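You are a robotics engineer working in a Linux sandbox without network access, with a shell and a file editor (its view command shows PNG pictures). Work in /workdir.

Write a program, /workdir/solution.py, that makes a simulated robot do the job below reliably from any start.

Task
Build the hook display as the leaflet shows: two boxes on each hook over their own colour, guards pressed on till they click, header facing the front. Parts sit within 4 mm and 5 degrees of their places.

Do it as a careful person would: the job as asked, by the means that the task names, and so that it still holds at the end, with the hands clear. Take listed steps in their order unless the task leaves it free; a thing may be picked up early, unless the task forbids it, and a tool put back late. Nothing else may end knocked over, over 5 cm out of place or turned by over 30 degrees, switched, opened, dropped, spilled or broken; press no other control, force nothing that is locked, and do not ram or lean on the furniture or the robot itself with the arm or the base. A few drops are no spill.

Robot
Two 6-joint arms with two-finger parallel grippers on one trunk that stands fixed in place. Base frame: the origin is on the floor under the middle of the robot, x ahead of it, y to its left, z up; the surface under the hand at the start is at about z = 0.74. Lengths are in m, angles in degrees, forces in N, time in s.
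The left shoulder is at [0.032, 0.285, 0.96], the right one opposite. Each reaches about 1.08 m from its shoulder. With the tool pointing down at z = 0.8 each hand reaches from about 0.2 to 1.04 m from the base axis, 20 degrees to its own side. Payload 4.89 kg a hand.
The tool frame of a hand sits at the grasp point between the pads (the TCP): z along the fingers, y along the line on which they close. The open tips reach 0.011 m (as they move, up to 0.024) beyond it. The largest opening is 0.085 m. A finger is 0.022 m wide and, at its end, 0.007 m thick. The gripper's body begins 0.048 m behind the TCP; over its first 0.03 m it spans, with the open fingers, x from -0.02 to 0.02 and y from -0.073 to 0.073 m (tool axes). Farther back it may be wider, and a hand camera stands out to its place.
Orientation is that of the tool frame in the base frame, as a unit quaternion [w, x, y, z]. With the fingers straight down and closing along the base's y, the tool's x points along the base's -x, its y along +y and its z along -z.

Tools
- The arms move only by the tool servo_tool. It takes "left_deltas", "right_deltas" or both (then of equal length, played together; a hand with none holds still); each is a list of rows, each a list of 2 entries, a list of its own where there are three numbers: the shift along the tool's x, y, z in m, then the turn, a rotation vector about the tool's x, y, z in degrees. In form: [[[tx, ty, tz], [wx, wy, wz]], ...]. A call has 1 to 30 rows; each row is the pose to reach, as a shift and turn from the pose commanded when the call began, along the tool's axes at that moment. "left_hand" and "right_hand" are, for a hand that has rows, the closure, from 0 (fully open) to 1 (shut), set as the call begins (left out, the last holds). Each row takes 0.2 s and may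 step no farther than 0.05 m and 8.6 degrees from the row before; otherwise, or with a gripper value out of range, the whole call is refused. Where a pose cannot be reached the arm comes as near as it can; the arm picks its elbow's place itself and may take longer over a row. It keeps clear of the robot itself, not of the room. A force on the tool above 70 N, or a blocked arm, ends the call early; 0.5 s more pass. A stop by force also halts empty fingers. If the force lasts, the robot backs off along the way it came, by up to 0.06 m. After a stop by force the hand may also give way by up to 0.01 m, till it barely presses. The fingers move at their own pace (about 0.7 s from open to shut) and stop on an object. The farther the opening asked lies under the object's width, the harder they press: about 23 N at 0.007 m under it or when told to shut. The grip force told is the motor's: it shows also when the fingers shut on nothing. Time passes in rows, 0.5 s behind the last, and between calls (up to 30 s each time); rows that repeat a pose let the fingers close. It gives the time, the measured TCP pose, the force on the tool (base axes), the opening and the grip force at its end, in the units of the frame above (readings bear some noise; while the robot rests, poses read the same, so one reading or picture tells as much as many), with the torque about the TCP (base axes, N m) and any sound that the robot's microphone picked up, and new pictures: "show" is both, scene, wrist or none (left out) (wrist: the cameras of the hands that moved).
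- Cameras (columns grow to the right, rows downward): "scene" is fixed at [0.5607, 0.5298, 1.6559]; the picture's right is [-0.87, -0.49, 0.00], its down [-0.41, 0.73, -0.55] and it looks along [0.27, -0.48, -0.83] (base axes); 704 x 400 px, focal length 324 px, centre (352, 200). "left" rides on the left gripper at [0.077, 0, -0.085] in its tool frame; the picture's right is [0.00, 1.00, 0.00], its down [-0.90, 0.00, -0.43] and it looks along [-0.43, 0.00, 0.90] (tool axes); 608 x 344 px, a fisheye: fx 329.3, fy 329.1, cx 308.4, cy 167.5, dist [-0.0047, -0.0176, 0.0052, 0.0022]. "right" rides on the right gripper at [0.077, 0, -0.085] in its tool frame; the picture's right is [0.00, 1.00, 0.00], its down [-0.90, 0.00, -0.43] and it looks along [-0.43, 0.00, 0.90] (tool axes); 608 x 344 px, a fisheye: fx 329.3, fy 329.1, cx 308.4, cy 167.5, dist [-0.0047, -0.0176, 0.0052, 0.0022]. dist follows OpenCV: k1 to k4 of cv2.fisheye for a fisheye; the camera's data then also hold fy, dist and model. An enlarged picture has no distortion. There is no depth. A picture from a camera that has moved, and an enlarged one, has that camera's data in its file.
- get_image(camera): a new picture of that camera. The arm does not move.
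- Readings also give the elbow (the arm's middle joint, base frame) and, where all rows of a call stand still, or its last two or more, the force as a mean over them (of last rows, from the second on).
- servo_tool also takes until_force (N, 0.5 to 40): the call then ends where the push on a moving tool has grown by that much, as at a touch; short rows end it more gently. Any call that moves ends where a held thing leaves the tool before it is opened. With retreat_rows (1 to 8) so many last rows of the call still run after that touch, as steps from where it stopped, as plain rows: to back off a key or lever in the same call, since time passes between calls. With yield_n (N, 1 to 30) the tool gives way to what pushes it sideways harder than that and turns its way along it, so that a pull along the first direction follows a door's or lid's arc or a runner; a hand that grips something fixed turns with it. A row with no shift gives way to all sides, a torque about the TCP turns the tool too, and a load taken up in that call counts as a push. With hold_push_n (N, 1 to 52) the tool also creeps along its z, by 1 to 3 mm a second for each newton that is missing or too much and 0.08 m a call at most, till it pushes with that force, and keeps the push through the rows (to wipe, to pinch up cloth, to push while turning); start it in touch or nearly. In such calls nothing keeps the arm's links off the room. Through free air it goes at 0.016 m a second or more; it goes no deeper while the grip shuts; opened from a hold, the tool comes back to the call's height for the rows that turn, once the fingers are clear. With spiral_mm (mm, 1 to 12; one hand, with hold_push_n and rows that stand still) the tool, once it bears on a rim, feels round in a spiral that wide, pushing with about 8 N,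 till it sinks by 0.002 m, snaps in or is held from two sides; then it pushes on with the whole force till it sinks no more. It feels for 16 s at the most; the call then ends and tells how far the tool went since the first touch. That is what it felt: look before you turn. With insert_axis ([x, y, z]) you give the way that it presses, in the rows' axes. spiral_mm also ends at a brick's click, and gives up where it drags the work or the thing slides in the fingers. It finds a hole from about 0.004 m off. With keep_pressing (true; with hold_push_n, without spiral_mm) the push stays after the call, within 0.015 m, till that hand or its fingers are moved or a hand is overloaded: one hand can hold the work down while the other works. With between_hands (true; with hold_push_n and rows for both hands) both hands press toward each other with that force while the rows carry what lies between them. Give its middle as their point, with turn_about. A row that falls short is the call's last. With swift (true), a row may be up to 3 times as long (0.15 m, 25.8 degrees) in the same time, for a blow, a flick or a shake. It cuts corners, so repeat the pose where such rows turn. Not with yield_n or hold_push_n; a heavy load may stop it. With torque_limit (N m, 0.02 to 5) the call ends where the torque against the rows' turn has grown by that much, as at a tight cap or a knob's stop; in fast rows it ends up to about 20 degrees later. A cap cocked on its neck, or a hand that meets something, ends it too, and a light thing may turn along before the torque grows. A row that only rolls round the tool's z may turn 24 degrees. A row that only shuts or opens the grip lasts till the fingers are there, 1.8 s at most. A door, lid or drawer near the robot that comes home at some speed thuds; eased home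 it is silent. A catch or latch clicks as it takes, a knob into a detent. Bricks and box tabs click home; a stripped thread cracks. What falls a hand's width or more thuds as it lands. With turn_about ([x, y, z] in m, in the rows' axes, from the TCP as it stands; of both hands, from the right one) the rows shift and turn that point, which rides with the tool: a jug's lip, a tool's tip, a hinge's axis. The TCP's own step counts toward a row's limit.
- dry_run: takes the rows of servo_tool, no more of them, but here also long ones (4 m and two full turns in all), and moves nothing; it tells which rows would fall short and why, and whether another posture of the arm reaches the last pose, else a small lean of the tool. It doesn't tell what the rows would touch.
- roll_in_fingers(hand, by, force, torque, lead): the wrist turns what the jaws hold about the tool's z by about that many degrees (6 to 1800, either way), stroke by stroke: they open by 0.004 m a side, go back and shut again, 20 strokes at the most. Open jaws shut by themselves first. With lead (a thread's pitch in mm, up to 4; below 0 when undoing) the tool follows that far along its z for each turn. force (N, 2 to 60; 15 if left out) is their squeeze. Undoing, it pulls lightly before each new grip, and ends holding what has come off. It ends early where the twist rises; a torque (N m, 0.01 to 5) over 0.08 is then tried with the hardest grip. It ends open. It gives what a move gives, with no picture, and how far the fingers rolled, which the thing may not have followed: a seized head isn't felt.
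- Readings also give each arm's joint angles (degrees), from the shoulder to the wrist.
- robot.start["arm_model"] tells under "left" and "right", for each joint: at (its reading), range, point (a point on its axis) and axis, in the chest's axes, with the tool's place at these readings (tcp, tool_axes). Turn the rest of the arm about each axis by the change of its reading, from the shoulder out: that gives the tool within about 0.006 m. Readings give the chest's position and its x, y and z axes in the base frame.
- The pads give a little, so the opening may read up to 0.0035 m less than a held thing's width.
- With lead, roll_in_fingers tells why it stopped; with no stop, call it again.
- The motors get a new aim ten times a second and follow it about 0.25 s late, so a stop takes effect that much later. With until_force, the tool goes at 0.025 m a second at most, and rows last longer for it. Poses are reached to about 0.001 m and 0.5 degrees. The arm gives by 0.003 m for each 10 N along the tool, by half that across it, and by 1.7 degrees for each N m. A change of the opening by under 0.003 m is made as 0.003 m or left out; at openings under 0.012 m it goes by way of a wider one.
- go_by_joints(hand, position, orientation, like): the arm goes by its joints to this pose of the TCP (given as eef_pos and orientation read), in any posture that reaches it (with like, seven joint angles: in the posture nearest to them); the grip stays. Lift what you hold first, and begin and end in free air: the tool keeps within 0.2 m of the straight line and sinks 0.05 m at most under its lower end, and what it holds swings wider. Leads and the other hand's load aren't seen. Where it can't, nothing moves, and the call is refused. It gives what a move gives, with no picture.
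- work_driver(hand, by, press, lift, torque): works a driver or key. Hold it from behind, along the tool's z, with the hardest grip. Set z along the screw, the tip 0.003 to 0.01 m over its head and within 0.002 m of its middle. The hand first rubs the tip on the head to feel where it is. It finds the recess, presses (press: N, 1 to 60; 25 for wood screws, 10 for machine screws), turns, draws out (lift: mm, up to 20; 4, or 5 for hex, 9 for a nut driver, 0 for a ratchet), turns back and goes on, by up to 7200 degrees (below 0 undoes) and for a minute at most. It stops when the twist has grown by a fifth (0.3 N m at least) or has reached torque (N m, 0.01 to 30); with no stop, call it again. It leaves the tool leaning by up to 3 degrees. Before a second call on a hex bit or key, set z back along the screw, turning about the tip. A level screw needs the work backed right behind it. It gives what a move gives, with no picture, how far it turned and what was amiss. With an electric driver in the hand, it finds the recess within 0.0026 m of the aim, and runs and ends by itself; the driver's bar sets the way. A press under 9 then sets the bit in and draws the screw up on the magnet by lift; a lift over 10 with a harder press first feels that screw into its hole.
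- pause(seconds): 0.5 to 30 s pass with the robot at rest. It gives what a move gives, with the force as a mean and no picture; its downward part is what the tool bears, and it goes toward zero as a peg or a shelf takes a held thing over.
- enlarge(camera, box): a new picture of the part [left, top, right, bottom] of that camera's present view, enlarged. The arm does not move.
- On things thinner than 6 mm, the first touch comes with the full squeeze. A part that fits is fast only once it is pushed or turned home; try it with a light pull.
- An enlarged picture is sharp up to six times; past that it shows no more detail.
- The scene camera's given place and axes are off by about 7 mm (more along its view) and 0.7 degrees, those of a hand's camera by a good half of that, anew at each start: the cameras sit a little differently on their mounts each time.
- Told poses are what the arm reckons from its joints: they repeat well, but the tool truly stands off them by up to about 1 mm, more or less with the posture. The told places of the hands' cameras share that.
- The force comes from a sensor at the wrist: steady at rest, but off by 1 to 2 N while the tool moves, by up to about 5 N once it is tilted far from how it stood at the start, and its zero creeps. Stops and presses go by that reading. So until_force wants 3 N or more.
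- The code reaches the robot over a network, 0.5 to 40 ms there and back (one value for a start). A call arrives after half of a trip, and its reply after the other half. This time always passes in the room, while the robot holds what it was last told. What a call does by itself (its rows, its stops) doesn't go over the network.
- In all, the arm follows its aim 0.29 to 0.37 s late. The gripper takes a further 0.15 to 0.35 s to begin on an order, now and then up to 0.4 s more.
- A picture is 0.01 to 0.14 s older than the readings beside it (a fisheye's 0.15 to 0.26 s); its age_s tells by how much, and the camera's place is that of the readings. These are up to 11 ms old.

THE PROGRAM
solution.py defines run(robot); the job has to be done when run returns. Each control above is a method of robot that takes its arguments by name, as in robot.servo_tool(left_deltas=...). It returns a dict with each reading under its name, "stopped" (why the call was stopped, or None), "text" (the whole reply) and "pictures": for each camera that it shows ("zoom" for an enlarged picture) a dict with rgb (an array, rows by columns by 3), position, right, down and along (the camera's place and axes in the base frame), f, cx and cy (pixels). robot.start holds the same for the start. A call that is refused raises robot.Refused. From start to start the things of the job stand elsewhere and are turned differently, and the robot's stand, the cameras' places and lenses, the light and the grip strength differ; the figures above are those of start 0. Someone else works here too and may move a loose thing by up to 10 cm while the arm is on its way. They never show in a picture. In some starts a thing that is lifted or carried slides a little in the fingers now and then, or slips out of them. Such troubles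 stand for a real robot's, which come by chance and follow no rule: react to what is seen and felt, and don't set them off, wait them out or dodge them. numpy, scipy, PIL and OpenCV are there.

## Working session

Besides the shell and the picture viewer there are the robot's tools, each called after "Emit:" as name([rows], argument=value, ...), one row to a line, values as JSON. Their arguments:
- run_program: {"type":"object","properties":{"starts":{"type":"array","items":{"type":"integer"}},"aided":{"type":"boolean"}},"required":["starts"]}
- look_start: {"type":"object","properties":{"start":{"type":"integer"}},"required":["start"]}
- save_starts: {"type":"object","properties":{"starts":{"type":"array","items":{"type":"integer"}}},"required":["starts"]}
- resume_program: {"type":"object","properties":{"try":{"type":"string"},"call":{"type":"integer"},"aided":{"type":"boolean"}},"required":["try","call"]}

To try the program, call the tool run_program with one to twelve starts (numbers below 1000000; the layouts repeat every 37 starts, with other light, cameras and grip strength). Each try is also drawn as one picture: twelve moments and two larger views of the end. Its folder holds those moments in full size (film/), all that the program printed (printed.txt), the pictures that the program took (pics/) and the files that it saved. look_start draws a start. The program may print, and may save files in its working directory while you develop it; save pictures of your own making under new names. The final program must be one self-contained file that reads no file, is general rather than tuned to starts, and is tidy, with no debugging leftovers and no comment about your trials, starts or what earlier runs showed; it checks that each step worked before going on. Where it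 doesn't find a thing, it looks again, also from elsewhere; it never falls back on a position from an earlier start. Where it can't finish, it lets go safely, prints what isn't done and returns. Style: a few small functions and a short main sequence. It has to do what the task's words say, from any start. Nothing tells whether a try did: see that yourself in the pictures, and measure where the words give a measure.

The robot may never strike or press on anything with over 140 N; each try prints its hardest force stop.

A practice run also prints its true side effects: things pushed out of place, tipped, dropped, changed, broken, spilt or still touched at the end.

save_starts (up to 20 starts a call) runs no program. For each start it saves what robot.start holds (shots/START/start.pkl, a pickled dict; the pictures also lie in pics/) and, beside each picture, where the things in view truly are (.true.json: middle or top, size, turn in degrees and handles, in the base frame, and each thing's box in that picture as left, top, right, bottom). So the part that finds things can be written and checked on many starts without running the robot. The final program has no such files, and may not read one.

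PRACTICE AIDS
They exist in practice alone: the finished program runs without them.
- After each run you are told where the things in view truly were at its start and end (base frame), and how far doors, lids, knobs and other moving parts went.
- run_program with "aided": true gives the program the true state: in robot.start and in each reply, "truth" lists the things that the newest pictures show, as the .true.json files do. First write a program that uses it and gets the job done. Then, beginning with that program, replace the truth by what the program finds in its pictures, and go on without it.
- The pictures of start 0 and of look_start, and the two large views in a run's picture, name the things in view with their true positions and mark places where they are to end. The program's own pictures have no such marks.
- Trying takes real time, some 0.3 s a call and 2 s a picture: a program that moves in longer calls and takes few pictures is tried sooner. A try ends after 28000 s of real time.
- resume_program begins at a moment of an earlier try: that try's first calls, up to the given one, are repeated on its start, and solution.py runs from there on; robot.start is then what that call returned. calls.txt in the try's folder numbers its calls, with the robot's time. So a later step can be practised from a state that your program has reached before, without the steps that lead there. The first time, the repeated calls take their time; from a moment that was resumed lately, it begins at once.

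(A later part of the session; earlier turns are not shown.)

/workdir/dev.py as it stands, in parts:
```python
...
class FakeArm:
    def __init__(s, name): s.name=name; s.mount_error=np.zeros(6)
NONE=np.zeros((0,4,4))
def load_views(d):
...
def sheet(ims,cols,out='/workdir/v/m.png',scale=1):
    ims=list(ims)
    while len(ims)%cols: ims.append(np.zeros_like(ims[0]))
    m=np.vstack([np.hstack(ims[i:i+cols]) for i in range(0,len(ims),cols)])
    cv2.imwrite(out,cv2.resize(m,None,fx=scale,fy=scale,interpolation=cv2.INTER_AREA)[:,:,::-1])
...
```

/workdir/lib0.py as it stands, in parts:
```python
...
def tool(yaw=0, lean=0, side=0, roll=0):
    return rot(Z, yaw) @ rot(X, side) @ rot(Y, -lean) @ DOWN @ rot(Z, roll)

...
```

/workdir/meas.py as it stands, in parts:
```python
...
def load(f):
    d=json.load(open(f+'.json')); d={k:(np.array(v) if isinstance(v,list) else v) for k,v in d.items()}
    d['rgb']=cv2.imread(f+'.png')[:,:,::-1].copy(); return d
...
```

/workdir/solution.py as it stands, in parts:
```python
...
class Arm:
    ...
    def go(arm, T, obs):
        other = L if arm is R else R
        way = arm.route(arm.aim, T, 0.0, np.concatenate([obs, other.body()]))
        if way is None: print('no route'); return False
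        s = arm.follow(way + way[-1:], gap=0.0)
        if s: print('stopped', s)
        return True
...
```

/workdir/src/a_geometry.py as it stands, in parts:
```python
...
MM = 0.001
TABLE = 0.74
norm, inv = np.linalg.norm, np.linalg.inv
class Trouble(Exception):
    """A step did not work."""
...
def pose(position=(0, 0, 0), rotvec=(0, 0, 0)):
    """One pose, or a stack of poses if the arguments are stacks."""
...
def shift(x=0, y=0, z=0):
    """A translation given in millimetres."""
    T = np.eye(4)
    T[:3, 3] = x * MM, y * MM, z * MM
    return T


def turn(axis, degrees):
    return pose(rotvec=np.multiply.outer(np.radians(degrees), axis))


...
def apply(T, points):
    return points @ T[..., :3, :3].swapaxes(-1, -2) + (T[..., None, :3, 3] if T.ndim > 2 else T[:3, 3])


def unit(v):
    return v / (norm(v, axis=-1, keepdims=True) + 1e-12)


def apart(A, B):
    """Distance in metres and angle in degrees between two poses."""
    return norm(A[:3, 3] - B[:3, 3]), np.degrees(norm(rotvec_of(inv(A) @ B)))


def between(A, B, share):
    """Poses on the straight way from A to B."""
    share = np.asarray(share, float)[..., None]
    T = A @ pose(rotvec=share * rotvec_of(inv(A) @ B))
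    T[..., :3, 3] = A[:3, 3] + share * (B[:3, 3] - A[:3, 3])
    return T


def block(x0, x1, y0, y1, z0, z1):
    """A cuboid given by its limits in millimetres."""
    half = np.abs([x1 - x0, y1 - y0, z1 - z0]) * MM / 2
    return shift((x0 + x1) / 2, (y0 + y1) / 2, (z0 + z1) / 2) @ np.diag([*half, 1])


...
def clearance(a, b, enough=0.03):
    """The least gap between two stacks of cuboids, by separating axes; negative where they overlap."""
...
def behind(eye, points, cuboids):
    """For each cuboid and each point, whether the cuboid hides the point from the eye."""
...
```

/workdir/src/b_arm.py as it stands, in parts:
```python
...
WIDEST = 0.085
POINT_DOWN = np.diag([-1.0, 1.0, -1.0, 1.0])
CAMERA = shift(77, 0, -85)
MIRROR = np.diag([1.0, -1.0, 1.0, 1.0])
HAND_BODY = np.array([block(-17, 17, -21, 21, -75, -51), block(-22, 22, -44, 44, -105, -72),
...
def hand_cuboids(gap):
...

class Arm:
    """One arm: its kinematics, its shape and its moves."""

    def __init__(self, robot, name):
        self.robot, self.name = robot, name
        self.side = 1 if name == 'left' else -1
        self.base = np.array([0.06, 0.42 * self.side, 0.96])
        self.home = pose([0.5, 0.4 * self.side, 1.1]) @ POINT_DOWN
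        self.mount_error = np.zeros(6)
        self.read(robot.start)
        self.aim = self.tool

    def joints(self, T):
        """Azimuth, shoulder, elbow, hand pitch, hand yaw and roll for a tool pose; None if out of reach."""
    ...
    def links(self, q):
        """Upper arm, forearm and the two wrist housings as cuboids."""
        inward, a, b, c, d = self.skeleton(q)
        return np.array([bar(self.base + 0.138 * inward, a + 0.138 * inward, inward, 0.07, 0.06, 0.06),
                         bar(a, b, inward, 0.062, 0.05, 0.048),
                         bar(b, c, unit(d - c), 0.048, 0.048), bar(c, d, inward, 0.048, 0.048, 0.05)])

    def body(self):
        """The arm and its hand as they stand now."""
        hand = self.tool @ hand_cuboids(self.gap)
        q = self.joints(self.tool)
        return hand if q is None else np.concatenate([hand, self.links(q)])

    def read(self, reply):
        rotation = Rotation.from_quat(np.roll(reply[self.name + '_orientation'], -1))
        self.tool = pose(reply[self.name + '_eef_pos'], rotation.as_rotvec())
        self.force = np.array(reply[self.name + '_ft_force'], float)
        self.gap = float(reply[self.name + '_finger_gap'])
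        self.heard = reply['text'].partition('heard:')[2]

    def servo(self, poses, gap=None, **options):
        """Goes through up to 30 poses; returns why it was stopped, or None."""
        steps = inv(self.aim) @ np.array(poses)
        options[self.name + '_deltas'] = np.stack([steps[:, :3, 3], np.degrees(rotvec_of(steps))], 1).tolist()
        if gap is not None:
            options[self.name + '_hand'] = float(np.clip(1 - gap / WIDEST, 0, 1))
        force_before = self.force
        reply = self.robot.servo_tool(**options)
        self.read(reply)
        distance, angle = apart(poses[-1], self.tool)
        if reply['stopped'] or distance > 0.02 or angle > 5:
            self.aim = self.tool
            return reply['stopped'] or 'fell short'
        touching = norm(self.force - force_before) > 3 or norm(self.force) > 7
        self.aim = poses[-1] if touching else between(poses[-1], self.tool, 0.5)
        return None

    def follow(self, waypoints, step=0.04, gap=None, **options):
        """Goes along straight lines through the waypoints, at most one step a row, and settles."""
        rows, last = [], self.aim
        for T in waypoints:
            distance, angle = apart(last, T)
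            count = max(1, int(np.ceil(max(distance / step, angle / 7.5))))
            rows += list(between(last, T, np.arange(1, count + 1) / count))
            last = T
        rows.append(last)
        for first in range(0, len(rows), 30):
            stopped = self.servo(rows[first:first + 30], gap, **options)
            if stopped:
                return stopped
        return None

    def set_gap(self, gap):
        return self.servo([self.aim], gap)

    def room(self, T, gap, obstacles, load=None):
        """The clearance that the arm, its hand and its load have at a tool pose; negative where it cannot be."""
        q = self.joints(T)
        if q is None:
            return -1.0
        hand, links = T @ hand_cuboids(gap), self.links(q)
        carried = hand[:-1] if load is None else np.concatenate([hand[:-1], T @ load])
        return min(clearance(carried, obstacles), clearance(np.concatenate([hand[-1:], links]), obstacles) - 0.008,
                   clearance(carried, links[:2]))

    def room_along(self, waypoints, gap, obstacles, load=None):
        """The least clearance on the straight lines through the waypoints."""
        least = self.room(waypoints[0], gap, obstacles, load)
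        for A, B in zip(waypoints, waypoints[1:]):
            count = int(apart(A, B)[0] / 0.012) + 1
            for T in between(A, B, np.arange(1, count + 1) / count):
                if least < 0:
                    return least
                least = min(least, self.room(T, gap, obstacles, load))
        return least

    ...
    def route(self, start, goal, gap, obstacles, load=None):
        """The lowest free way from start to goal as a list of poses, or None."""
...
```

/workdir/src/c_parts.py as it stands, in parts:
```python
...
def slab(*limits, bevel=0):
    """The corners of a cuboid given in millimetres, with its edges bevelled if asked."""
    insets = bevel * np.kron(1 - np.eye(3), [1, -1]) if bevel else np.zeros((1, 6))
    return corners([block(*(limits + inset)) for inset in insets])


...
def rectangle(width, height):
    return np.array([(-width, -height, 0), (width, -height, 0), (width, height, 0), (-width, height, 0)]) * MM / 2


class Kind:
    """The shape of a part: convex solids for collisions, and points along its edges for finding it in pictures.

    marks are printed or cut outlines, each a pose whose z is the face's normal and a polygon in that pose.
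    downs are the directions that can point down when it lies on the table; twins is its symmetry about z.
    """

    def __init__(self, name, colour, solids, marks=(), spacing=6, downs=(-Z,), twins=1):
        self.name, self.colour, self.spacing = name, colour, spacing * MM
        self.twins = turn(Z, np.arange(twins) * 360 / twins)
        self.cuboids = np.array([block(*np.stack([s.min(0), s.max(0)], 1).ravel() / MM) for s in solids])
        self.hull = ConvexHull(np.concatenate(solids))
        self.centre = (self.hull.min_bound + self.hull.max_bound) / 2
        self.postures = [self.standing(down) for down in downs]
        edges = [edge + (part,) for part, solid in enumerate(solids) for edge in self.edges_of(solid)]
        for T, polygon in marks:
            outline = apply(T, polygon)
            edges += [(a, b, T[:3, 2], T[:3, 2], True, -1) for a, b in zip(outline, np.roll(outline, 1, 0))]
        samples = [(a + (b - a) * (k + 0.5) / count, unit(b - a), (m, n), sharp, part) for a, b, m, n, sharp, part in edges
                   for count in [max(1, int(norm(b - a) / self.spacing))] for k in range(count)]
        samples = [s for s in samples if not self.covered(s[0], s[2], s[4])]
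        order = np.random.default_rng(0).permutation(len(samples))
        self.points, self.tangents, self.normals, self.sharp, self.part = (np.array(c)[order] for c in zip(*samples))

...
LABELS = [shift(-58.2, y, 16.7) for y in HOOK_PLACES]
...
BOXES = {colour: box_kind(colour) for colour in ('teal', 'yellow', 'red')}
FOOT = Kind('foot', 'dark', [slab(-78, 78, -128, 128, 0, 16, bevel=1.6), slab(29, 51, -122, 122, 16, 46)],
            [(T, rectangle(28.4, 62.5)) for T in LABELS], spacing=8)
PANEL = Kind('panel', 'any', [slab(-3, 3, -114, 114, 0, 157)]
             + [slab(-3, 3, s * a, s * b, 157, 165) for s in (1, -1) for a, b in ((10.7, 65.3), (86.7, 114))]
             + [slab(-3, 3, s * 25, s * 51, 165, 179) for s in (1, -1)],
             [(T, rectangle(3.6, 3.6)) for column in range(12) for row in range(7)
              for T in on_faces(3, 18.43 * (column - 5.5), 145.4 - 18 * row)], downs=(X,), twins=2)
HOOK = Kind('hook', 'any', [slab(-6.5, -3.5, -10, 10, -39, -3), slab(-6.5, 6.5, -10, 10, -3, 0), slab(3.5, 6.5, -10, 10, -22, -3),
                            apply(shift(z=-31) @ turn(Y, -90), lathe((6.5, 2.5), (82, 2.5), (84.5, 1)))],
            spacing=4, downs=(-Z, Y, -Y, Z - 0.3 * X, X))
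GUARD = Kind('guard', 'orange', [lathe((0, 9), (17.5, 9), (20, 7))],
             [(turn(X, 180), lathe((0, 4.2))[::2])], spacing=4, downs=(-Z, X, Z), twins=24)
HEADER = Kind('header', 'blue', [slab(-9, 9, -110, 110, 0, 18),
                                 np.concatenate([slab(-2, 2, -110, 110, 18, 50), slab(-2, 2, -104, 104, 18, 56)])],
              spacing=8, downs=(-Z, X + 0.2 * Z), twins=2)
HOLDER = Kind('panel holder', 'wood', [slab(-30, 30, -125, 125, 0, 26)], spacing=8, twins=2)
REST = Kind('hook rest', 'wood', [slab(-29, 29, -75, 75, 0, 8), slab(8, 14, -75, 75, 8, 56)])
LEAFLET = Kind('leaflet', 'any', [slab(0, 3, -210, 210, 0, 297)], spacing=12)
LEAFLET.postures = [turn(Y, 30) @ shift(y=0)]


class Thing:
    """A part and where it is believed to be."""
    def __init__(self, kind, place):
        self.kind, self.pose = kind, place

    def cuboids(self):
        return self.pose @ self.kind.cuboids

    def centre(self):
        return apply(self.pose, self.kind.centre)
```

```bash
cd /workdir && python3 - <<'EOF'
import re
p='src/d_vision.py'; s=open(p).read()
s=s.replace('''        rgb = cv2.GaussianBlur(np.asarray(picture['rgb'], np.float32) / 255, (0, 0), 0.9)
''','''        rgb = cv2.GaussianBlur(np.asarray(picture['rgb'], np.float32) / 255, (0, 0), 0.9)
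        if arm.white_balance is None:
            arm.white_balance = white_balance(rgb)
        rgb = np.minimum(rgb * arm.white_balance, 1)
''')
s=s.replace('''class View:
    """A picture''','''def white_balance(rgb):
    """Gains that take out a camera's colour cast, from a picture that shows mostly the pale table."""
    pale = (rgb[..., 1] > np.median(rgb[..., 1])) & (rgb.min(2) > 0.7 * rgb.max(2))
    table = np.median(rgb[pale], axis=0)
    return (np.array([1, 1, 0.925]) * table[1] / table).astype(np.float32)


class View:
    """A picture''')
s=s.replace('''        self.told = np.eye(4)
        self.told[:3] = np.array([picture[key] for key in ('right', 'down', 'along', 'position')]).T
''','''        self.told = camera_pose(picture)
''')
s=s.replace('''def nudged(kind, place, steps, axes):
    """The pose after small shifts and turns about the part's centre, along the given axes."""
    frame = axes.copy()
    frame[:3, 3] = apply(place, kind.centre)
    return''','''def nudged(place, steps, frame):
    """The pose after small shifts along the axes of a frame and turns about them."""
    return''')
s=re.sub(r'nudged\(kind, place, (.*?), axes\)',r'nudged(place, \1, frame)',s)
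s=s.replace('spread, axes=np.eye(4), tries=300','spread, frame, tries=300').replace('def refine(kind, place, views, others, spread, axes=np.eye(4))','def refine(kind, place, views, others, spread, frame)')
s=s.replace('''def fit(kind, place, views, others, spread, axes=np.eye(4)):
    """The best pose near this one and its quality."""
    place = refine(kind, search(kind, place, views, others, spread, axes), views, others, spread, axes)
''','''def fit(kind, place, views, others, spread, frame=None):
    """The best pose near this one and its quality. The spread is about the part's centre, or in the given frame."""
    frame = pose(apply(place, kind.centre)) if frame is None else frame
    place = refine(kind, search(kind, place, views, others, spread, frame), views, others, spread, frame)
''')
s=s.replace('nudged(FOOT, start, steps[0], np.eye(4))','nudged(start, steps[0], start)')
s=s.replace("'wood': ((26, 41), (0.3, 0.66), (0.15, 1))","'wood': ((26, 40), (0.3, 0.62), (0.15, 1))")
open(p,'w').write(s)

p='src/b_arm.py'; s=open(p).read()
s=s.replace('''CAMERA = shift(77, 0, -85)
''','')
s=s.replace('''class Arm:
    """One arm: its kinematics, its shape and its moves."""
''','''def camera_pose(picture):
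    """The pose whose axes are a picture's right, down and along."""
    T = np.eye(4)
    T[:3] = np.array([picture[key] for key in ('right', 'down', 'along', 'position')]).T
    return T


class Arm:
    """One arm: its kinematics, its shape, its camera and its moves."""
''')
s=s.replace('''        self.mount_error = np.zeros(6)
        self.read(robot.start)
        self.aim = self.tool
''','''        self.held, self.grasp, self.held_gap = None, None, 0.0
        self.read(robot.start)
        self.aim = self.tool
        self.lens = robot.start['pictures'][name]
        self.mount = inv(self.tool) @ camera_pose(self.lens)
        self.mount_error, self.white_balance = np.zeros(6), None
''')
s=s.replace('''        hand = self.tool @ hand_cuboids(self.gap)
''','''        hand = self.tool @ hand_cuboids(round(self.gap, 3))
''')
s=s.replace('''        self.heard = reply['text'].partition('heard:')[2]
''','''        self.heard = reply['text'].partition('heard:')[2]
        if self.held:
            self.held.pose = self.tool @ self.grasp
''')
s=s.replace('''        distance, angle = apart(poses[-1], self.tool)
        if reply['stopped'] or distance > 0.02 or angle > 5:
            self.aim = self.tool
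            return reply['stopped'] or 'fell short'
        touching = norm(self.force - force_before) > 3 or norm(self.force) > 7
        self.aim = poses[-1] if touching else between(poses[-1], self.tool, 0.5)
        return None
''','''        distance, angle = apart(poses[-1], self.tool)
        stopped = reply['stopped'] or ('fell short' if distance > 0.02 or angle > 5 else None)
        touching = norm(self.force - force_before) > 3 or norm(self.force) > 7
        self.aim = self.tool if stopped else poses[-1] if touching else between(poses[-1], self.tool, 0.5)
        if self.held and (self.gap < self.held_gap - 2 * MM or 'left the tool' in str(stopped)):
            thing, self.held = self.held, None
            raise Trouble(f'the {thing.kind.name} slipped out of the fingers')
        return stopped
''')
s=s.replace("hand, links = T @ hand_cuboids(gap), self.links(q)","hand, links = T @ hand_cuboids(round(gap, 3)), self.links(q)")
s=s.replace('''        least = self.room(waypoints[0], gap, obstacles, load)
        for A, B in zip(waypoints, waypoints[1:]):
            count = int(apart(A, B)[0] / 0.012) + 1
            for T in between(A, B, np.arange(1, count + 1) / count):
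''','''        least = self.room(waypoints[0], gap, obstacles, load)
        for A, B in zip(waypoints, waypoints[1:]):
            if least < 0:
                break
            count = int(norm(A[:3, 3] - B[:3, 3]) / 0.018) + 1
            for T in between(A, B, np.arange(1, count + 1) / count):
''').replace('''                if least < 0:
                    return least
                least = min''','''                least = min''')
open(p,'w').write(s)

p='src/c_parts.py'; s=open(p).read()
s=s.replace('''LEAFLET = Kind('leaflet', 'any', [slab(0, 3, -210, 210, 0, 297)], spacing=12)
LEAFLET.postures = [turn(Y, 30) @ shift(y=0)]
''','''LEAFLET = Kind('leaflet', 'any', [slab(0, 3, -210, 210, 0, 297)], spacing=12)
''')
s=s.replace('''        self.kind, self.pose = kind, place
''','''        self.kind, self.pose = kind, place
        self.on_display = False
''')
open(p,'w').write(s)
p='dev.py'; s=open(p).read()
s=s.replace("s.mount_error=np.zeros(6)","s.mount_error=np.zeros(6); s.white_balance=None").replace('[a-e]_','[a-h]_')
open(p,'w').write(s)
EOF
cat > /tmp/t.py <<'EOF'
exec(open('/workdir/dev.py').read())
for d in sorted(glob.glob('/workdir/runs/013_*'))[int(sys.argv[1])::2]:
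    arms,V,truth=load_views(d); t0=time.time(); out=[]
    r=find(FOOT,spots_in(pose(TABLE*Z),700,1000,-300,150,8),V[:1],NONE,yaws=(-10,-5,0,5,10),least=.3)
    foot=Thing(FOOT,r[0][0]); out.append('foot %.2f'%(r[0][1]))
    calibrate(arms,foot,V,NONE); things=[foot]; S=V[:6]
    oth=lambda: np.concatenate([t.cuboids() for t in things])
    sp=spots_in(foot.pose,-200,330,-560,560)
    for kind,n,kw in [(LEAFLET,1,dict(yaws=(-6,0,6),postures=[turn(Y,30)])),(HOLDER,1,{}),(REST,1,{}),(HEADER,1,{})]+[(k,2,{}) for k in BOXES.values()]+[(GUARD,3,{})]:
        spp=sp if kind is not LEAFLET else spots_in(foot.pose,180,400,-200,400,8)
        r=find(kind,spp,S,oth(),n,**{'least':.1,**kw})
        things+=[Thing(kind,p) for p,q in r]
        if kind is HOLDER:
            p,q=fit(PANEL,r[0][0]@shift(z=6),S,oth(),freedom(2,3,1,1,2,2),r[0][0]); things.append(Thing(PANEL,p))
        f=find(kind,spp,S,oth(),1,**{'least':.0,**kw})
        out.append(kind.name+' '+' '.join('%.2f'%q for p,q in r)+(' /%.2f'%f[0][1] if f else ''))
    r=find(HOOK,sp[::1],S,oth(),1,least=0) if d.endswith(('t1','t4')) else []
    print(d[-7:],'%.0fs'%(time.time()-t0),'; '.join(out),[(q,p[:3,3]) for p,q in r],flush=True)
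EOF
export OMP_NUM_THREADS=1 OPENBLAS_NUM_THREADS=1; (python3 /tmp/t.py 0 > /tmp/o0 2>&1 &  python3 /tmp/t.py 1 > /tmp/o1 2>&1; wait); cat /tmp/o0 /tmp/o1
```

```text
_start1 105s foot 0.96; leaflet 0.86 /0.86; panel holder 0.72 /0.41; hook rest 0.72; header 0.77; teal box 0.62 0.62; yellow box 0.69 0.67; red box 0.75 0.71; guard 0.97 0.97 0.96 [(np.float64(0.5101658605760143), array([ 0.88, -0.47,  0.75]))]
start14 33s foot 0.72; leaflet 0.85 /0.83; panel holder 0.82 /0.34; hook rest 0.72; header 0.85; teal box 0.72 0.66; yellow box 0.75 0.66; red box 0.77 0.72; guard 0.97 0.94 0.86 []
start16 34s foot 0.90; leaflet 0.86 /0.87; panel holder 0.74 /0.32; hook rest 0.77; header 0.85; teal box 0.67 0.66; yellow box 0.77 0.71; red box 0.81 0.70; guard 0.97 0.96 0.93 []
start19 34s foot 0.80; leaflet 0.84 /0.83; panel holder 0.74 /0.35; hook rest 0.75; header 0.88; teal box 0.70 0.61; yellow box 0.74 0.60; red box 0.77 0.71; guard 0.97 0.96 0.96 []
_start8 33s foot 0.97; leaflet 0.90 /0.90; panel holder 0.73 /0.41; hook rest 0.79; header 0.73; teal box 0.70 0.68; yellow box 0.85 0.76; red box 0.80 0.68; guard 0.97 0.96 0.95 []
start11 31s foot 0.94; leaflet 0.74 /0.73; panel holder 0.73 /0.34; hook rest 0.77; header 0.87; teal box 0.61 0.61; yellow box 0.75 0.72; red box 0.75 0.69; guard 0.97 0.90 0.89 []
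start15 32s foot 0.88; leaflet 0.85 /0.85; panel holder 0.73 /0.34; hook rest 0.74; header 0.63; teal box 0.81 0.61; yellow box 0.74 0.67; red box 0.82 0.73; guard 0.96 0.95 0.88 []
start17 34s foot 0.95; leaflet 0.86 /0.86; panel holder 0.73 /0.41; hook rest 0.78; header 0.78; teal box 0.65 0.65; yellow box 0.79 0.75; red box 0.80 0.78; guard 0.97 0.96 0.95 []
_start4 103s foot 0.97; leaflet 0.90 /0.90; panel holder 0.73 /0.38; hook rest 0.73; header 0.91; teal box 0.71 0.63 /0.07; yellow box 0.74 0.67; red box 0.76 0.75; guard 0.98 0.97 0.88 []
_start9 34s foot 0.97; leaflet 0.85 /0.84; panel holder 0.72 /0.31; hook rest 0.77; header 0.72; teal box 0.75 0.71; yellow box 0.68 0.67; red box 0.77 0.71; guard 0.96 0.95 0.95 []
```

```bash
cd /workdir && python3 - <<'EOF'
exec(open('/workdir/dev.py').read())
sheet([cv2.imread(f'shots/{s}/pics/000_scene.png')[:,:,::-1] for s in (1,2,3,4,6,7,9,11,13,14,16,19)],3,scale=0.75)
EOF
```

```text
(no output)
```

View /workdir/v/m.png

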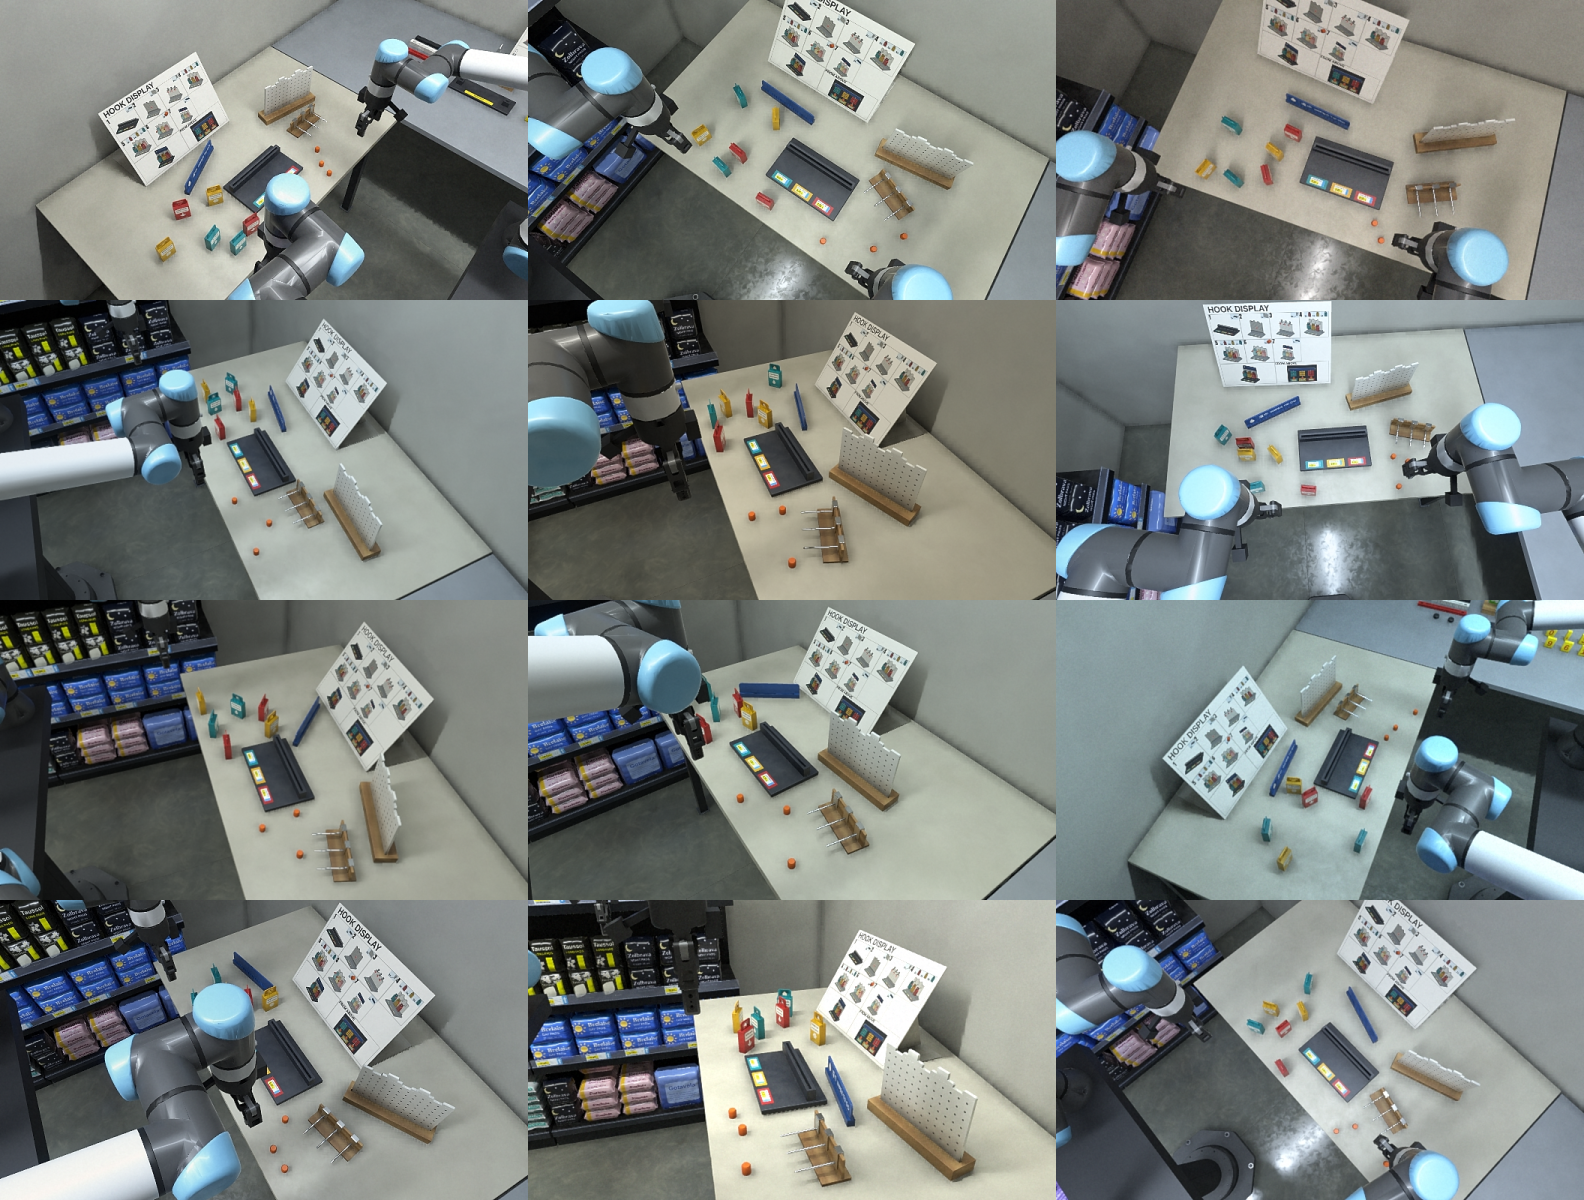

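```bash
cd /workdir && cat > /tmp/t4.py <<'EOF'
exec(open('/workdir/dev.py').read())
# triangulate features of the room between scene pictures of different starts, in the foot's frame
D=[]
for s in range(20):
    st=pickle.load(open(f'shots/{s}/start.pkl','rb')); p=st['pictures']['scene']
    F=[t for c in ('scene','left','right') for t in json.load(open(f'shots/{s}/pics/000_{c}.true.json'))['things'] if t['name']=='display foot'][0]['centre']
    T=camera_pose(p); T[:2,3]-=F[:2]; K=np.array([[p['f'],0,p['cx']],[0,p['f'],p['cy']],[0,0,1]])
    g=cv2.resize(cv2.cvtColor(p['rgb'],cv2.COLOR_RGB2GRAY),None,fx=2,fy=2,interpolation=cv2.INTER_CUBIC)
    k,d=cv2.SIFT_create(3000).detectAndCompute(g,None); D.append((K@inv(T)[:3],np.array([a.pt for a in k])/2,d,T[:3,3]))
pts=[]
for i,j in itertools.combinations(range(20),2):
    if norm(D[i][3]-D[j][3])<0.35: continue
    m=[a for a,b in cv2.BFMatcher().knnMatch(D[i][2],D[j][2],k=2) if a.distance<0.6*b.distance]
    if not m: continue
    a=D[i][1][[x.queryIdx for x in m]]; b=D[j][1][[x.trainIdx for x in m]]
    Xh=cv2.triangulatePoints(D[i][0],D[j][0],a.T,b.T); Xh/=Xh[3]
    r=D[i][0]@Xh; e=norm((r[:2]/r[2]).T-a,axis=1); pts+=list(Xh[:3].T[(e<3)&(r[2]>0)])
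pts=np.array(pts); L=pts[(pts[:,1]>0.6)&(pts[:,1]<1.6)]
for z in np.arange(0,1.4,0.15):
    q=L[(L[:,2]>z)&(L[:,2]<z+.15)]
    if len(q)>3: print('z %.2f n %d y'%(z,len(q)),np.percentile(q[:,1],[5,25,50,75]),'x',np.percentile(q[:,0],[5,50,95]))
R=pts[(pts[:,1]<-0.6)&(pts[:,2]>0.7)]; print('right',len(R),np.percentile(R,[5,50,95],axis=0))
EOF
python3 /tmp/t4.py
```

```text
Traceback (most recent call last):
  File "/tmp/t4.py", line 6, in <module>
    F=[t for c in ('scene','left','right') for t in json.load(open(f'shots/{s}/pics/000_{c}.true.json'))['things'] if t['name']=='display foot'][0]['centre']
      ~~~~~~~~~~~~~~~~~~~~~~~~~~~~~~~~~~~~~~~~~~~~~~~~~~~~~~~~~~~~~~~~~~~~~~~~~~~~~~~~~~~~~~~~~~~~~~~~~~~~~~~~~~~~~~~~~~~~~~~~~~~~~~~~~~~~~~~~~~^^^
IndexError: list index out of range
```

```bash
cd /workdir && sed -i "s/=='display foot'\]\[0\]\['centre'\]/=='display foot']\n    if not F: continue\n    F=F[0]['centre']/; s/combinations(range(20),2)/combinations(range(len(D)),2)/" /tmp/t4.py && python3 /tmp/t4.py
```

```text
z 0.00 n 22 y [0.64 0.66 0.86 1.34] x [-0.76  0.69  1.2 ]
z 0.15 n 21 y [0.63 0.64 1.04 1.26] x [-0.79  0.6   1.1 ]
z 0.30 n 27 y [0.64 0.77 0.89 1.29] x [-0.66 -0.05  1.06]
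z 0.45 n 21 y [0.62 0.63 0.75 1.54] x [-0.42  0.5   0.77]
z 0.60 n 32 y [0.65 0.9  1.17 1.22] x [-0.8  -0.6   0.61]
z 0.75 n 17 y [0.64 0.88 0.88 0.91] x [-0.72 -0.64  0.57]
right 10 [[-0.43 -0.79  0.73]
 [-0.27 -0.66  0.87]
 [ 0.44 -0.61  1.77]]
```

```bash
cd /workdir && cat > exp.py <<'EOF'
import pickle
def run(robot):
    L = Arm(robot, 'left'); data = []
    room = np.array([block(500, 1500, -1500, 1500, 600, 945)])
    for p, lean in (((0.6, 0.3, 1.15), 55), ((0.5, 0.3, 1.25), 55), ((0.7, 0.3, 1.2), 55), ((0.6, 0.32, 1.05), 55)):
        T = pose(p) @ turn(Z, 90) @ turn(Y, -lean) @ POINT_DOWN
        way = L.route(L.aim, T, 0.085, room)
        if way:
            L.follow(way + way[-1:]); data.append(robot.enlarge(camera='left', box=[104, 60, 504, 300])['pictures']['zoom'])
    pickle.dump(data, open('views.pkl', 'wb')); print(len(data))
EOF
cat src/a_geometry.py src/b_arm.py exp.py > solution.py
```

```text
(no output)
```

Emit:
run_program(starts=[16])

```text
start 16: the program ran to its end; ended at 0 s after 0 calls; force stops 0; side effects: none; picture: runs/014_start16/film.png
truly, at the start (base frame, m): peg panel middle [1.066, -0.376, 0.835], turned -76.0 degrees; header sign middle [0.958, -0.204, 0.768], turned -96.0 degrees; display hook middle [0.831, -0.332, 0.779], turned -88.0 degrees; lens wipes box middle [0.83, 0.158, 0.787], turned -75.0 degrees; lens wipes box middle [0.945, 0.284, 0.787], turned 155.0 degrees; display hook middle [0.832, -0.382, 0.779], turned -88.0 degrees; shoe wipes box middle [0.778, 0.217, 0.787], turned -111.0 degrees; shoe wipes box middle [0.994, 0.075, 0.787], turned -74.0 degrees; display hook middle [0.834, -0.432, 0.779], turned -88.0 degrees; stain wipes box middle [0.784, 0.085, 0.787],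 turned 47.0 degrees; stain wipes box middle [0.921, 0.215, 0.787], turned -73.0 degrees; tip guard middle [0.704, -0.212, 0.75], turned -93.0 degrees; tip guard middle [0.717, -0.274, 0.75], turned -102.0 degrees; tip guard middle [0.708, -0.386, 0.75], turned -103.0 degrees; night pad pack middle [0.466, 0.814, 0.85], turned -1.0 degrees; night pad pack middle [0.597, 0.814, 0.85], turned -1.0 degrees
truly, at the end (base frame, m): peg panel middle [1.066, -0.376, 0.835], turned -76.0 degrees; header sign middle [0.958, -0.204, 0.768], turned -96.0 degrees; display hook middle [0.831, -0.332, 0.779], turned -88.0 degrees; lens wipes box middle [0.83, 0.158, 0.787], turned -75.0 degrees; lens wipes box middle [0.945, 0.284, 0.787], turned 155.0 degrees; display hook middle [0.832, -0.382, 0.779], turned -88.0 degrees; shoe wipes box middle [0.778, 0.217, 0.787], turned -111.0 degrees; shoe wipes box middle [0.994, 0.075, 0.787], turned -74.0 degrees; display hook middle [0.834, -0.432, 0.779], turned -88.0 degrees; stain wipes box middle [0.784, 0.085, 0.787], turned 47.0 degrees; stain wipes box middle [0.921, 0.215, 0.787], turned -73.0 degrees; tip guard middle [0.704, -0.212, 0.75], turned -93.0 degrees; tip guard middle [0.717, -0.274, 0.75], turned -102.0 degrees; tip guard middle [0.708, -0.386, 0.75], turned -103.0 degrees; night pad pack middle [0.466, 0.814, 0.85], turned -1.0 degrees; night pad pack middle [0.597, 0.814, 0.85], turned -1.0 degrees
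0
```

```bash
cd /workdir && cat > /tmp/t5.py <<'EOF'
exec(open('/workdir/dev.py').read())
class R: start=pickle.load(open('shots/16/start.pkl','rb'))
L=Arm(R,'left'); room = np.array([block(500, 1500, -1500, 1500, 600, 945)])
print(L.tool[:3,3],L.room(L.tool,.085,room),L.mount)
for p, lean in (((0.6, 0.3, 1.15), 55), ((0.5, 0.3, 1.25), 55),((0.7, 0.3, 1.2), 55)):
    T = pose(p) @ turn(Z, 90) @ turn(Y, -lean) @ POINT_DOWN
    q=L.joints(T); print(q if q is None else np.degrees(q),L.room(T,.085,room))
    if q is not None: print([clearance(T@hand_cuboids(.085)[:-1],l[None]) for l in L.links(q)])
t=time.time()
for i in range(200): L.room(L.tool,.085,room)
print((time.time()-t)/200)
EOF
python3 /tmp/t5.py
```

```text
[0.4 0.6 1. ] 0.022 [[ 0.   -0.9  -0.43  0.08]
 [ 1.    0.    0.    0.  ]
 [-0.   -0.43  0.9  -0.08]
 [ 0.    0.    0.    1.  ]]
[-18.17  17.88  77.24  24.   141.11 119.77] -0.0011867379338238448
[0.03, np.float64(-0.0011867379338238448), np.float64(-0.0012184834922802715), np.float64(0.009502942685791549)]
[-21.59   6.67  75.53  27.72 139.61 124.6 ] 0.012662093807205274
[0.03, np.float64(0.012662093807205274), np.float64(-0.0022488316616897236), np.float64(0.009337585149497507)]
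[-15.63  31.19  51.31  21.05 142.08 116.01] 0.0019970011358108747
[0.03, np.float64(0.0019970011358108747), np.float64(-0.0001512687586490563), np.float64(0.009635082061503264)]
0.00020889043807983398
```

```bash
cd /workdir && sed -i 's/                   clearance(carried, links\[:2\]))/                   2 * clearance(carried, links[:2]))/' src/b_arm.py && cat > src/e_world.py <<'EOF'


# ---------------------------------------------------------------- the workplace

NOTHING = np.zeros((0, 4, 4))
UNSEEN = np.array([block(500, 1500, -1500, 1500, 600, 945), block(1050, 1500, -400, 600, 600, 1060)])
TABLE_WALL_SHELVES = np.array([block(-200, 500, -1300, 600, -60, -8), block(500, 700, -1300, 1200, -60, 900),
                               block(-900, 500, 850, 1200, -700, 900)])
LEAFLET_STAND = block(-8, 25, -230, 230, -10, 320)
VIEWPOINTS = np.array(list(itertools.product(range(-180, 180, 15), (10, 22, 34, 46, 58, 70), (0, 180))))


def viewing(azimuth, tilt, roll=0):
    """The orientation of a camera that looks down, tilted toward an azimuth, with its target clear of the fingers."""
    return turn(Z, azimuth) @ turn(Y, -tilt) @ POINT_DOWN @ turn(Z, roll) @ turn(Y, -10) @ turn(Z, 90)


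class World:
    """The two arms, and the things on the table as far as they are known."""

    def __init__(self, robot):
        self.robot = robot
        self.arms = [Arm(robot, name) for name in ('left', 'right')]
        self.things = []
        self.furniture = UNSEEN
        self.table = pose([0.85, -0.1, TABLE])

    def other(self, arm):
        return self.arms[arm is self.arms[0]]

    def all(self, kind):
        return [thing for thing in self.things if thing.kind is kind]

    def solids(self, *left_out):
        return np.concatenate([NOTHING] + [thing.cuboids() for thing in self.things if thing not in left_out])

    def obstacles(self, *left_out):
        return np.concatenate([self.furniture, self.solids(*left_out)])

    def in_the_way(self, arm):
        """The other arm, with a margin round it."""
        body = self.other(arm).body()
        body[:, :3, :3] *= 1 + 0.012 / norm(body[:, :3, :3], axis=1, keepdims=True)
        return body

    def route(self, arm, goal):
        load = arm.grasp @ arm.held.kind.cuboids if arm.held else None
        obstacles = np.concatenate([self.obstacles(arm.held), self.in_the_way(arm)])
        return arm.route(arm.aim, goal, arm.gap, obstacles, load)

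    def move(self, arm, goal, onward=()):
        """Takes an arm to a pose, after parking the other arm if that blocks the way there or onward."""
        clear = arm.room_along([goal, *onward], WIDEST, self.in_the_way(arm)) > -0.002
        way = clear and self.route(arm, goal)
        if not way and not self.other(arm).held:
            self.park(self.other(arm))
            way = self.route(arm, goal)
        if not way:
            raise Trouble(f'the {arm.name} arm has no free way')
        arm.go(way)

    def park(self, arm):
        way = self.route(arm, arm.home)
        if not way:
            raise Trouble(f'the {arm.name} arm has no free way back')
        arm.go(way)

    def picture(self, arm, points=None):
        """A picture from where the arm stands, enlarged to the points if there are any."""
        centre, half = np.array([304, 130]), 240
        if points is not None:
            local = apply(inv(arm.tool @ arm.mount), points)
            radius = norm(local[:, :2], axis=1, keepdims=True) + 1e-9
            pixels = arm.lens['f'] * np.arctan2(radius, local[:, 2:]) * local[:, :2] / radius + [arm.lens['cx'], arm.lens['cy']]
            centre = np.clip((pixels.min(0) + pixels.max(0)) / 2, [150, 40], [458, 304])
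            half = np.clip(np.abs(pixels - centre).max() + 20, 70, 240)
        box = np.clip([centre - [half, 40], centre + [half, 40]], 0, [608, 344]).astype(int)
        reply = self.robot.enlarge(camera=arm.name, box=box.ravel().tolist())
        return View(reply['pictures']['zoom'], arm, np.concatenate([a.body() for a in self.arms]))

    def aim_camera(self, arm, points, hiding, distance, inward, tilt, roll=0, keep_off=NOTHING):
        """Brings a camera to where it sees the points, as nearly as it can from the direction asked."""
        target = (points.min(0) + points.max(0)) / 2
        cameras = pose(target) @ viewing(*VIEWPOINTS.T) @ pose(-distance * Z)
        tools = cameras @ inv(arm.mount)
        hiding = np.concatenate([hiding, self.other(arm).body()])
        hidden = np.repeat([behind(T[:3, 3], points, hiding).any(0).mean() for T in cameras[::2]], 2)
        off = np.arccos(np.clip(tools[:, :3, 2] @ (viewing(-arm.side * inward, tilt, roll) @ inv(arm.mount))[:3, 2], -1, 1))
        costs = off + 2 * hidden + 0.5 * (VIEWPOINTS[:, 2] != roll)
        obstacles = np.concatenate([self.obstacles(), self.in_the_way(arm), keep_off])
        if arm.gap > 0.002:
            arm.set_gap(0)
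        free = (T for T in tools[np.argsort(costs)] if arm.room(T, 0, obstacles) > 0.018)
        for T in itertools.islice(free, 6):
            if way := self.route(arm, T):
                return arm.go(way)
        raise Trouble(f'the {arm.name} camera cannot get to a place to look from')

    def look(self, arm, thing, distance, inward, tilt):
        self.aim_camera(arm, thing.outline(), self.solids(thing), distance, inward, tilt)
        return self.picture(arm, thing.outline())

    def refit(self, thing, views, spread, frame=None):
        """Fits a thing to the pictures, and tells whether it is there. The display moves as one."""
        place, score = fit(thing.kind, thing.pose, views, self.solids(thing), spread, frame)
        if score < thing.kind.least:
            return False
        change = place @ inv(thing.pose)
        for moved in self.things if thing.on_display and thing.kind in (FOOT, PANEL) else [thing]:
            if moved is thing or moved.on_display:
                moved.pose = change @ moved.pose
        return True

    def missing(self, view, *left_out):
        """The things that should show plainly in a picture and do not."""
        gone = []
        for thing in self.things:
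            if thing not in left_out and thing.kind.colour != 'any':
                samples = visible_samples(thing.kind, thing.pose, view, self.solids(thing))
                plain = len(samples) > 0.25 * len(thing.kind.points)
                if plain and likeness(thing.kind, thing.pose[None], [(view, samples)], 2.5 * MM)[0] < 0.3:
                    gone.append(thing)
        return gone


# ---------------------------------------------------------------- taking stock

STOCK = {HOLDER: 1, REST: 1, PANEL: 1, HEADER: 1, **{kind: 2 for kind in BOXES.values()}, GUARD: 3, HOOK: 3}
SEATS = {PANEL: (HOLDER, [shift(z=6)]), HOOK: (REST, [shift(11, y, 59) for y in (-50, 0, 50)])}
IN_A_SEAT = freedom(2, 3, 1, 1, 2, 2)


def overviews(world, directions=((10, 22), (58, 31), (-25, 35))):
    """Pictures of each half of the table, from well above anything that may stand on it."""
    views = []
    for arm in world.arms:
        world.park(world.other(arm))
        half = apply(world.table, np.array([[0.03, 0.21 * arm.side, 0]]))
        for inward, tilt in directions:
            world.aim_camera(arm, half, NOTHING, 0.45, inward, tilt, keep_off=UNSEEN[:1])
            views.append(world.picture(arm))
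    return views


def find_foot(world):
    """Looks for the foot, which gives the table's frame."""
    left, right = world.arms
    for arm, inward, tilt in ((right, 10, 25), (left, 25, 25), (right, 50, 35), (left, 60, 35)):
        world.park(world.other(arm))
        world.aim_camera(arm, world.table[None, :3, 3], NOTHING, 0.45, inward, tilt)
        spots = spots_in(world.table, -170, 170, -250, 250, 8)
        for foot in find(FOOT, spots, [world.picture(arm)], NOTHING, yaws=range(-10, 11, 5)):
            world.table = pose(foot.pose[:3, 3])
            foot.on_display = True
            world.things.append(foot)
            return foot
    raise Trouble('the foot is not to be seen')


def find_leaflet(world, views):
    spots = spots_in(world.table, 160, 400, -300, 400, 8)
    for leaflet in find(LEAFLET, spots, views, world.solids(), postures=[turn(Y, 30)], yaws=(-6, 0, 6)):
        world.furniture = np.concatenate([world.table @ TABLE_WALL_SHELVES, [leaflet.pose @ LEAFLET_STAND]])
        return
    world.furniture = np.concatenate([world.table @ TABLE_WALL_SHELVES, [world.table @ block(210, 500, -200, 450, 0, 290)]])


def find_in_seats(world, kind, views):
    """Looks for the panel in its holder, or for hooks on their rest."""
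    stand, seats = SEATS[kind]
    for holder, seat in itertools.product(world.all(stand), seats):
        thing = Thing(kind, holder.pose @ seat)
        taken = any(alike(kind, thing.pose, other.pose, 0.02, 180) for other in world.all(kind))
        if not taken and len(world.all(kind)) < STOCK[kind] and world.refit(thing, views, IN_A_SEAT, thing.centred()):
            world.things.append(thing)


def turn_print_forward(world, header, views):
    """Sets the header's frame so that its printed face is the front."""
    band = np.array([(0, y, z) for y in range(-95, 96, 3) for z in range(30, 49, 3)]) * MM
    evidence = 0.0
    for view in views:
        eye = apply(inv(header.pose), view.camera()[:3, 3])
        points = apply(header.pose, band + np.sign(eye[0]) * 2 * MM * X)
        points = points[view.sees(points, world.solids(header))]
        if len(points) > 0.3 * len(band) and abs(unit(eye)[0]) > 0.2:
            lightness = sample(view.lab, view.project(points)[0][None])[0, :, 0]
            pale = np.mean(lightness > np.percentile(lightness, 20) + 12)
            evidence -= eye[0] / norm(eye) * len(points) / len(band) * np.clip(pale - 0.1, -0.1, 0.1)
    if evidence < 0:
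        header.pose = header.pose @ turn(Z, 180)
    return evidence


def find_parts(world, views):
    """Searches the table for whatever is not accounted for."""
    spots = spots_in(world.table, -200, 330, -560, 560)
    for kind, count in STOCK.items():
        if kind in SEATS:
            find_in_seats(world, kind, views)
        if len(world.all(kind)) < count:
            found = find(kind, spots, views, world.solids(), count - len(world.all(kind)))
            world.things += found
            if kind is HEADER and found:
                turn_print_forward(world, found[0], views)


def label_colours(foot, views):
    """The colour of the label under each hook."""
    frame = np.concatenate([rectangle(25.5, 59.5) * [1, share, 1] for share in np.linspace(0, 1, 8)])

    def shown(colour, label):
        return sum(sample(view.mask(colour), view.project(apply(foot.pose @ label, frame))[0][None]).sum() for view in views)

    table = {(colour, i): shown(colour, label) for colour in BOXES for i, label in enumerate(LABELS)}
    return max(itertools.permutations(BOXES), key=lambda order: sum(table[colour, i] for i, colour in enumerate(order)))


def survey(world):
    """Finds everything, calibrates the hands' cameras on the foot and reads its labels."""
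    foot = find_foot(world)
    views = overviews(world)
    calibrate(world.arms, foot, views, NOTHING)
    find_leaflet(world, views)
    find_parts(world, views)
    labels, close_ups = apply(foot.pose, slab(-78, -20, -128, 128, 16, 17)), []
    for arm in world.arms[::-1]:
        world.park(world.other(arm))
        for inward, tilt, roll in ((25, 35, 0), (60, 35, 0), (40, 15, 180)):
            world.aim_camera(arm, labels, world.solids(foot), 0.24, inward, tilt, roll)
            close_ups.append(world.picture(arm, labels))
    calibrate(world.arms, foot, views + close_ups, world.solids(foot))
    for thing in world.things:
        if thing is not foot:
            world.refit(thing, views, freedom(2, 2, about_z=1.5))
    return foot, label_colours(foot, close_ups)


def look_again(world):
    """Checks every thing against new pictures, and searches for those that have moved."""
    for directions in (((10, 22), (58, 31), (-25, 35)), ((-60, 30), (100, 30), (25, 50))):
        views = overviews(world, directions)
        for thing in list(world.things):
            spread = freedom(1.5, 1.5, 1, 1, 1, 1) if thing.on_display and thing.kind is not FOOT else ON_TABLE
            if not world.refit(thing, views, spread):
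                world.things.remove(thing)
        find_parts(world, views)
        if all(len(world.all(kind)) == count for kind, count in STOCK.items()):
            return
EOF
python3 - <<'EOF'
p='/workdir/src/c_parts.py'; s=open(p).read()
s=s.replace('''    def centre(self):
        return apply(self.pose, self.kind.centre)
''','''    def centre(self):
        return apply(self.pose, self.kind.centre)

    def centred(self):
        """The part's own axes at its centre."""
        return self.pose @ pose(self.kind.centre)

    def outline(self):
        """A few points spread over the part's edges."""
        return apply(self.pose, self.kind.points[self.kind.part >= 0][:40])
''')
s=s.replace('''    downs are the directions that can point down when it lies on the table; twins is its symmetry about z.
    """
''','''    downs are the directions that can point down when it lies on the table; twins is its symmetry about z.
    least is the share of its edges that pictures must show for it to count as seen.
    """
''').replace("downs=(-Z,), twins=1):\n        self.name, self.colour, self.spacing = name, colour, spacing * MM","downs=(-Z,), twins=1, least=0.45):\n        self.name, self.colour, self.spacing, self.least = name, colour, spacing * MM, least")
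s=s.replace("spacing=4, downs=(-Z, Y, -Y, Z - 0.3 * X, X))","spacing=4, downs=(-Z, Y, -Y, Z - 0.3 * X, X), least=0.55)")
s=s.replace("[slab(-30, 30, -125, 125, 0, 26)], spacing=8, twins=2)","[slab(-30, 30, -125, 125, 0, 26)], spacing=8, twins=2, least=0.5)")
open(p,'w').write(s)
p='/workdir/src/d_vision.py'; s=open(p).read()
a=s.index('def find(kind'); b=s.index('def spots_in')
s=s[:a]+'''def find(kind, spots, views, others, count=1, postures=None, yaws=range(0, 360, 12)):
    """Up to count things of a kind that lie on the spots, the surest first."""
    rough = guesses(kind, spots, views, others, postures or kind.postures, yaws)
    fitted = [fit(kind, place, views, others, ON_TABLE) for place in rough[:3 + 3 * count]]
    found = []
    for place, score in sorted(fitted, key=lambda item: -item[1]):
        if len(found) < count and score > kind.least and clearance(place @ kind.cuboids, others) > -5 * MM:
            found.append(Thing(kind, place))
            others = np.concatenate([others, place @ kind.cuboids])
    return found


'''+s[b:]
open(p,'w').write(s)
p='/workdir/src/b_arm.py'; s=open(p).read()
s=s.replace('''    def set_gap(self, gap):
        return self.servo([self.aim], gap)
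''','''    def go(self, waypoints, step=0.04):
        """Follows waypoints through free air and comes to rest."""
        if stopped := self.follow([*waypoints, waypoints[-1]], step):
            raise Trouble(f'the {self.name} arm was stopped: {stopped}')

    def set_gap(self, gap):
        self.servo([self.aim], gap)
''').replace("def follow(self, waypoints, step=0.04, gap=None, **options):","def follow(self, waypoints, step=0.04, **options):").replace("self.servo(rows[first:first + 30], gap, **options)","self.servo(rows[first:first + 30], **options)")
open(p,'w').write(s)
EOF
python3 - <<'EOF'
exec(open('/workdir/dev.py').read())
class R: start=pickle.load(open('/workdir/shots/16/start.pkl','rb'))
L=Arm(R,'left')
for az,t,r in ((10,25,0),(-40,15,180)):
    old=turn(Z,az)@turn(Y,-t)@POINT_DOWN@turn(Z,r)@pose(-0.3*Z)@turn(Y,15)@inv(shift(77,0,-85))
    new=viewing(az,t,r)@pose(-0.3*Z)@inv(L.mount); print(old,new,sep='\n'); print(apply(inv(new@L.mount),np.zeros(3)),apply(inv(old@L.mount),np.zeros(3)))
EOF
```

```text
[[-0.97 -0.17  0.17 -0.04]
 [-0.17  0.98  0.03 -0.01]
 [-0.17  0.   -0.98  0.2 ]
 [ 0.    0.    0.    1.  ]]
[[-0.97 -0.17  0.16 -0.08]
 [-0.17  0.98  0.03 -0.01]
 [-0.16 -0.   -0.99  0.18]
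 [ 0.    0.    0.    1.  ]]
[-0.   0.   0.3] [-0.   -0.05  0.29]
[[ 0.66 -0.64  0.38 -0.08]
 [-0.56 -0.77 -0.32  0.07]
 [ 0.5   0.   -0.87  0.18]
 [ 0.    0.    0.    1.  ]]
[[ 0.66 -0.64  0.39 -0.04]
 [-0.55 -0.77 -0.33  0.03]
 [ 0.51 -0.   -0.86  0.19]
 [ 0.    0.    0.    1.  ]]
[ 0.  -0.   0.3] [-0.   -0.05  0.29]
```

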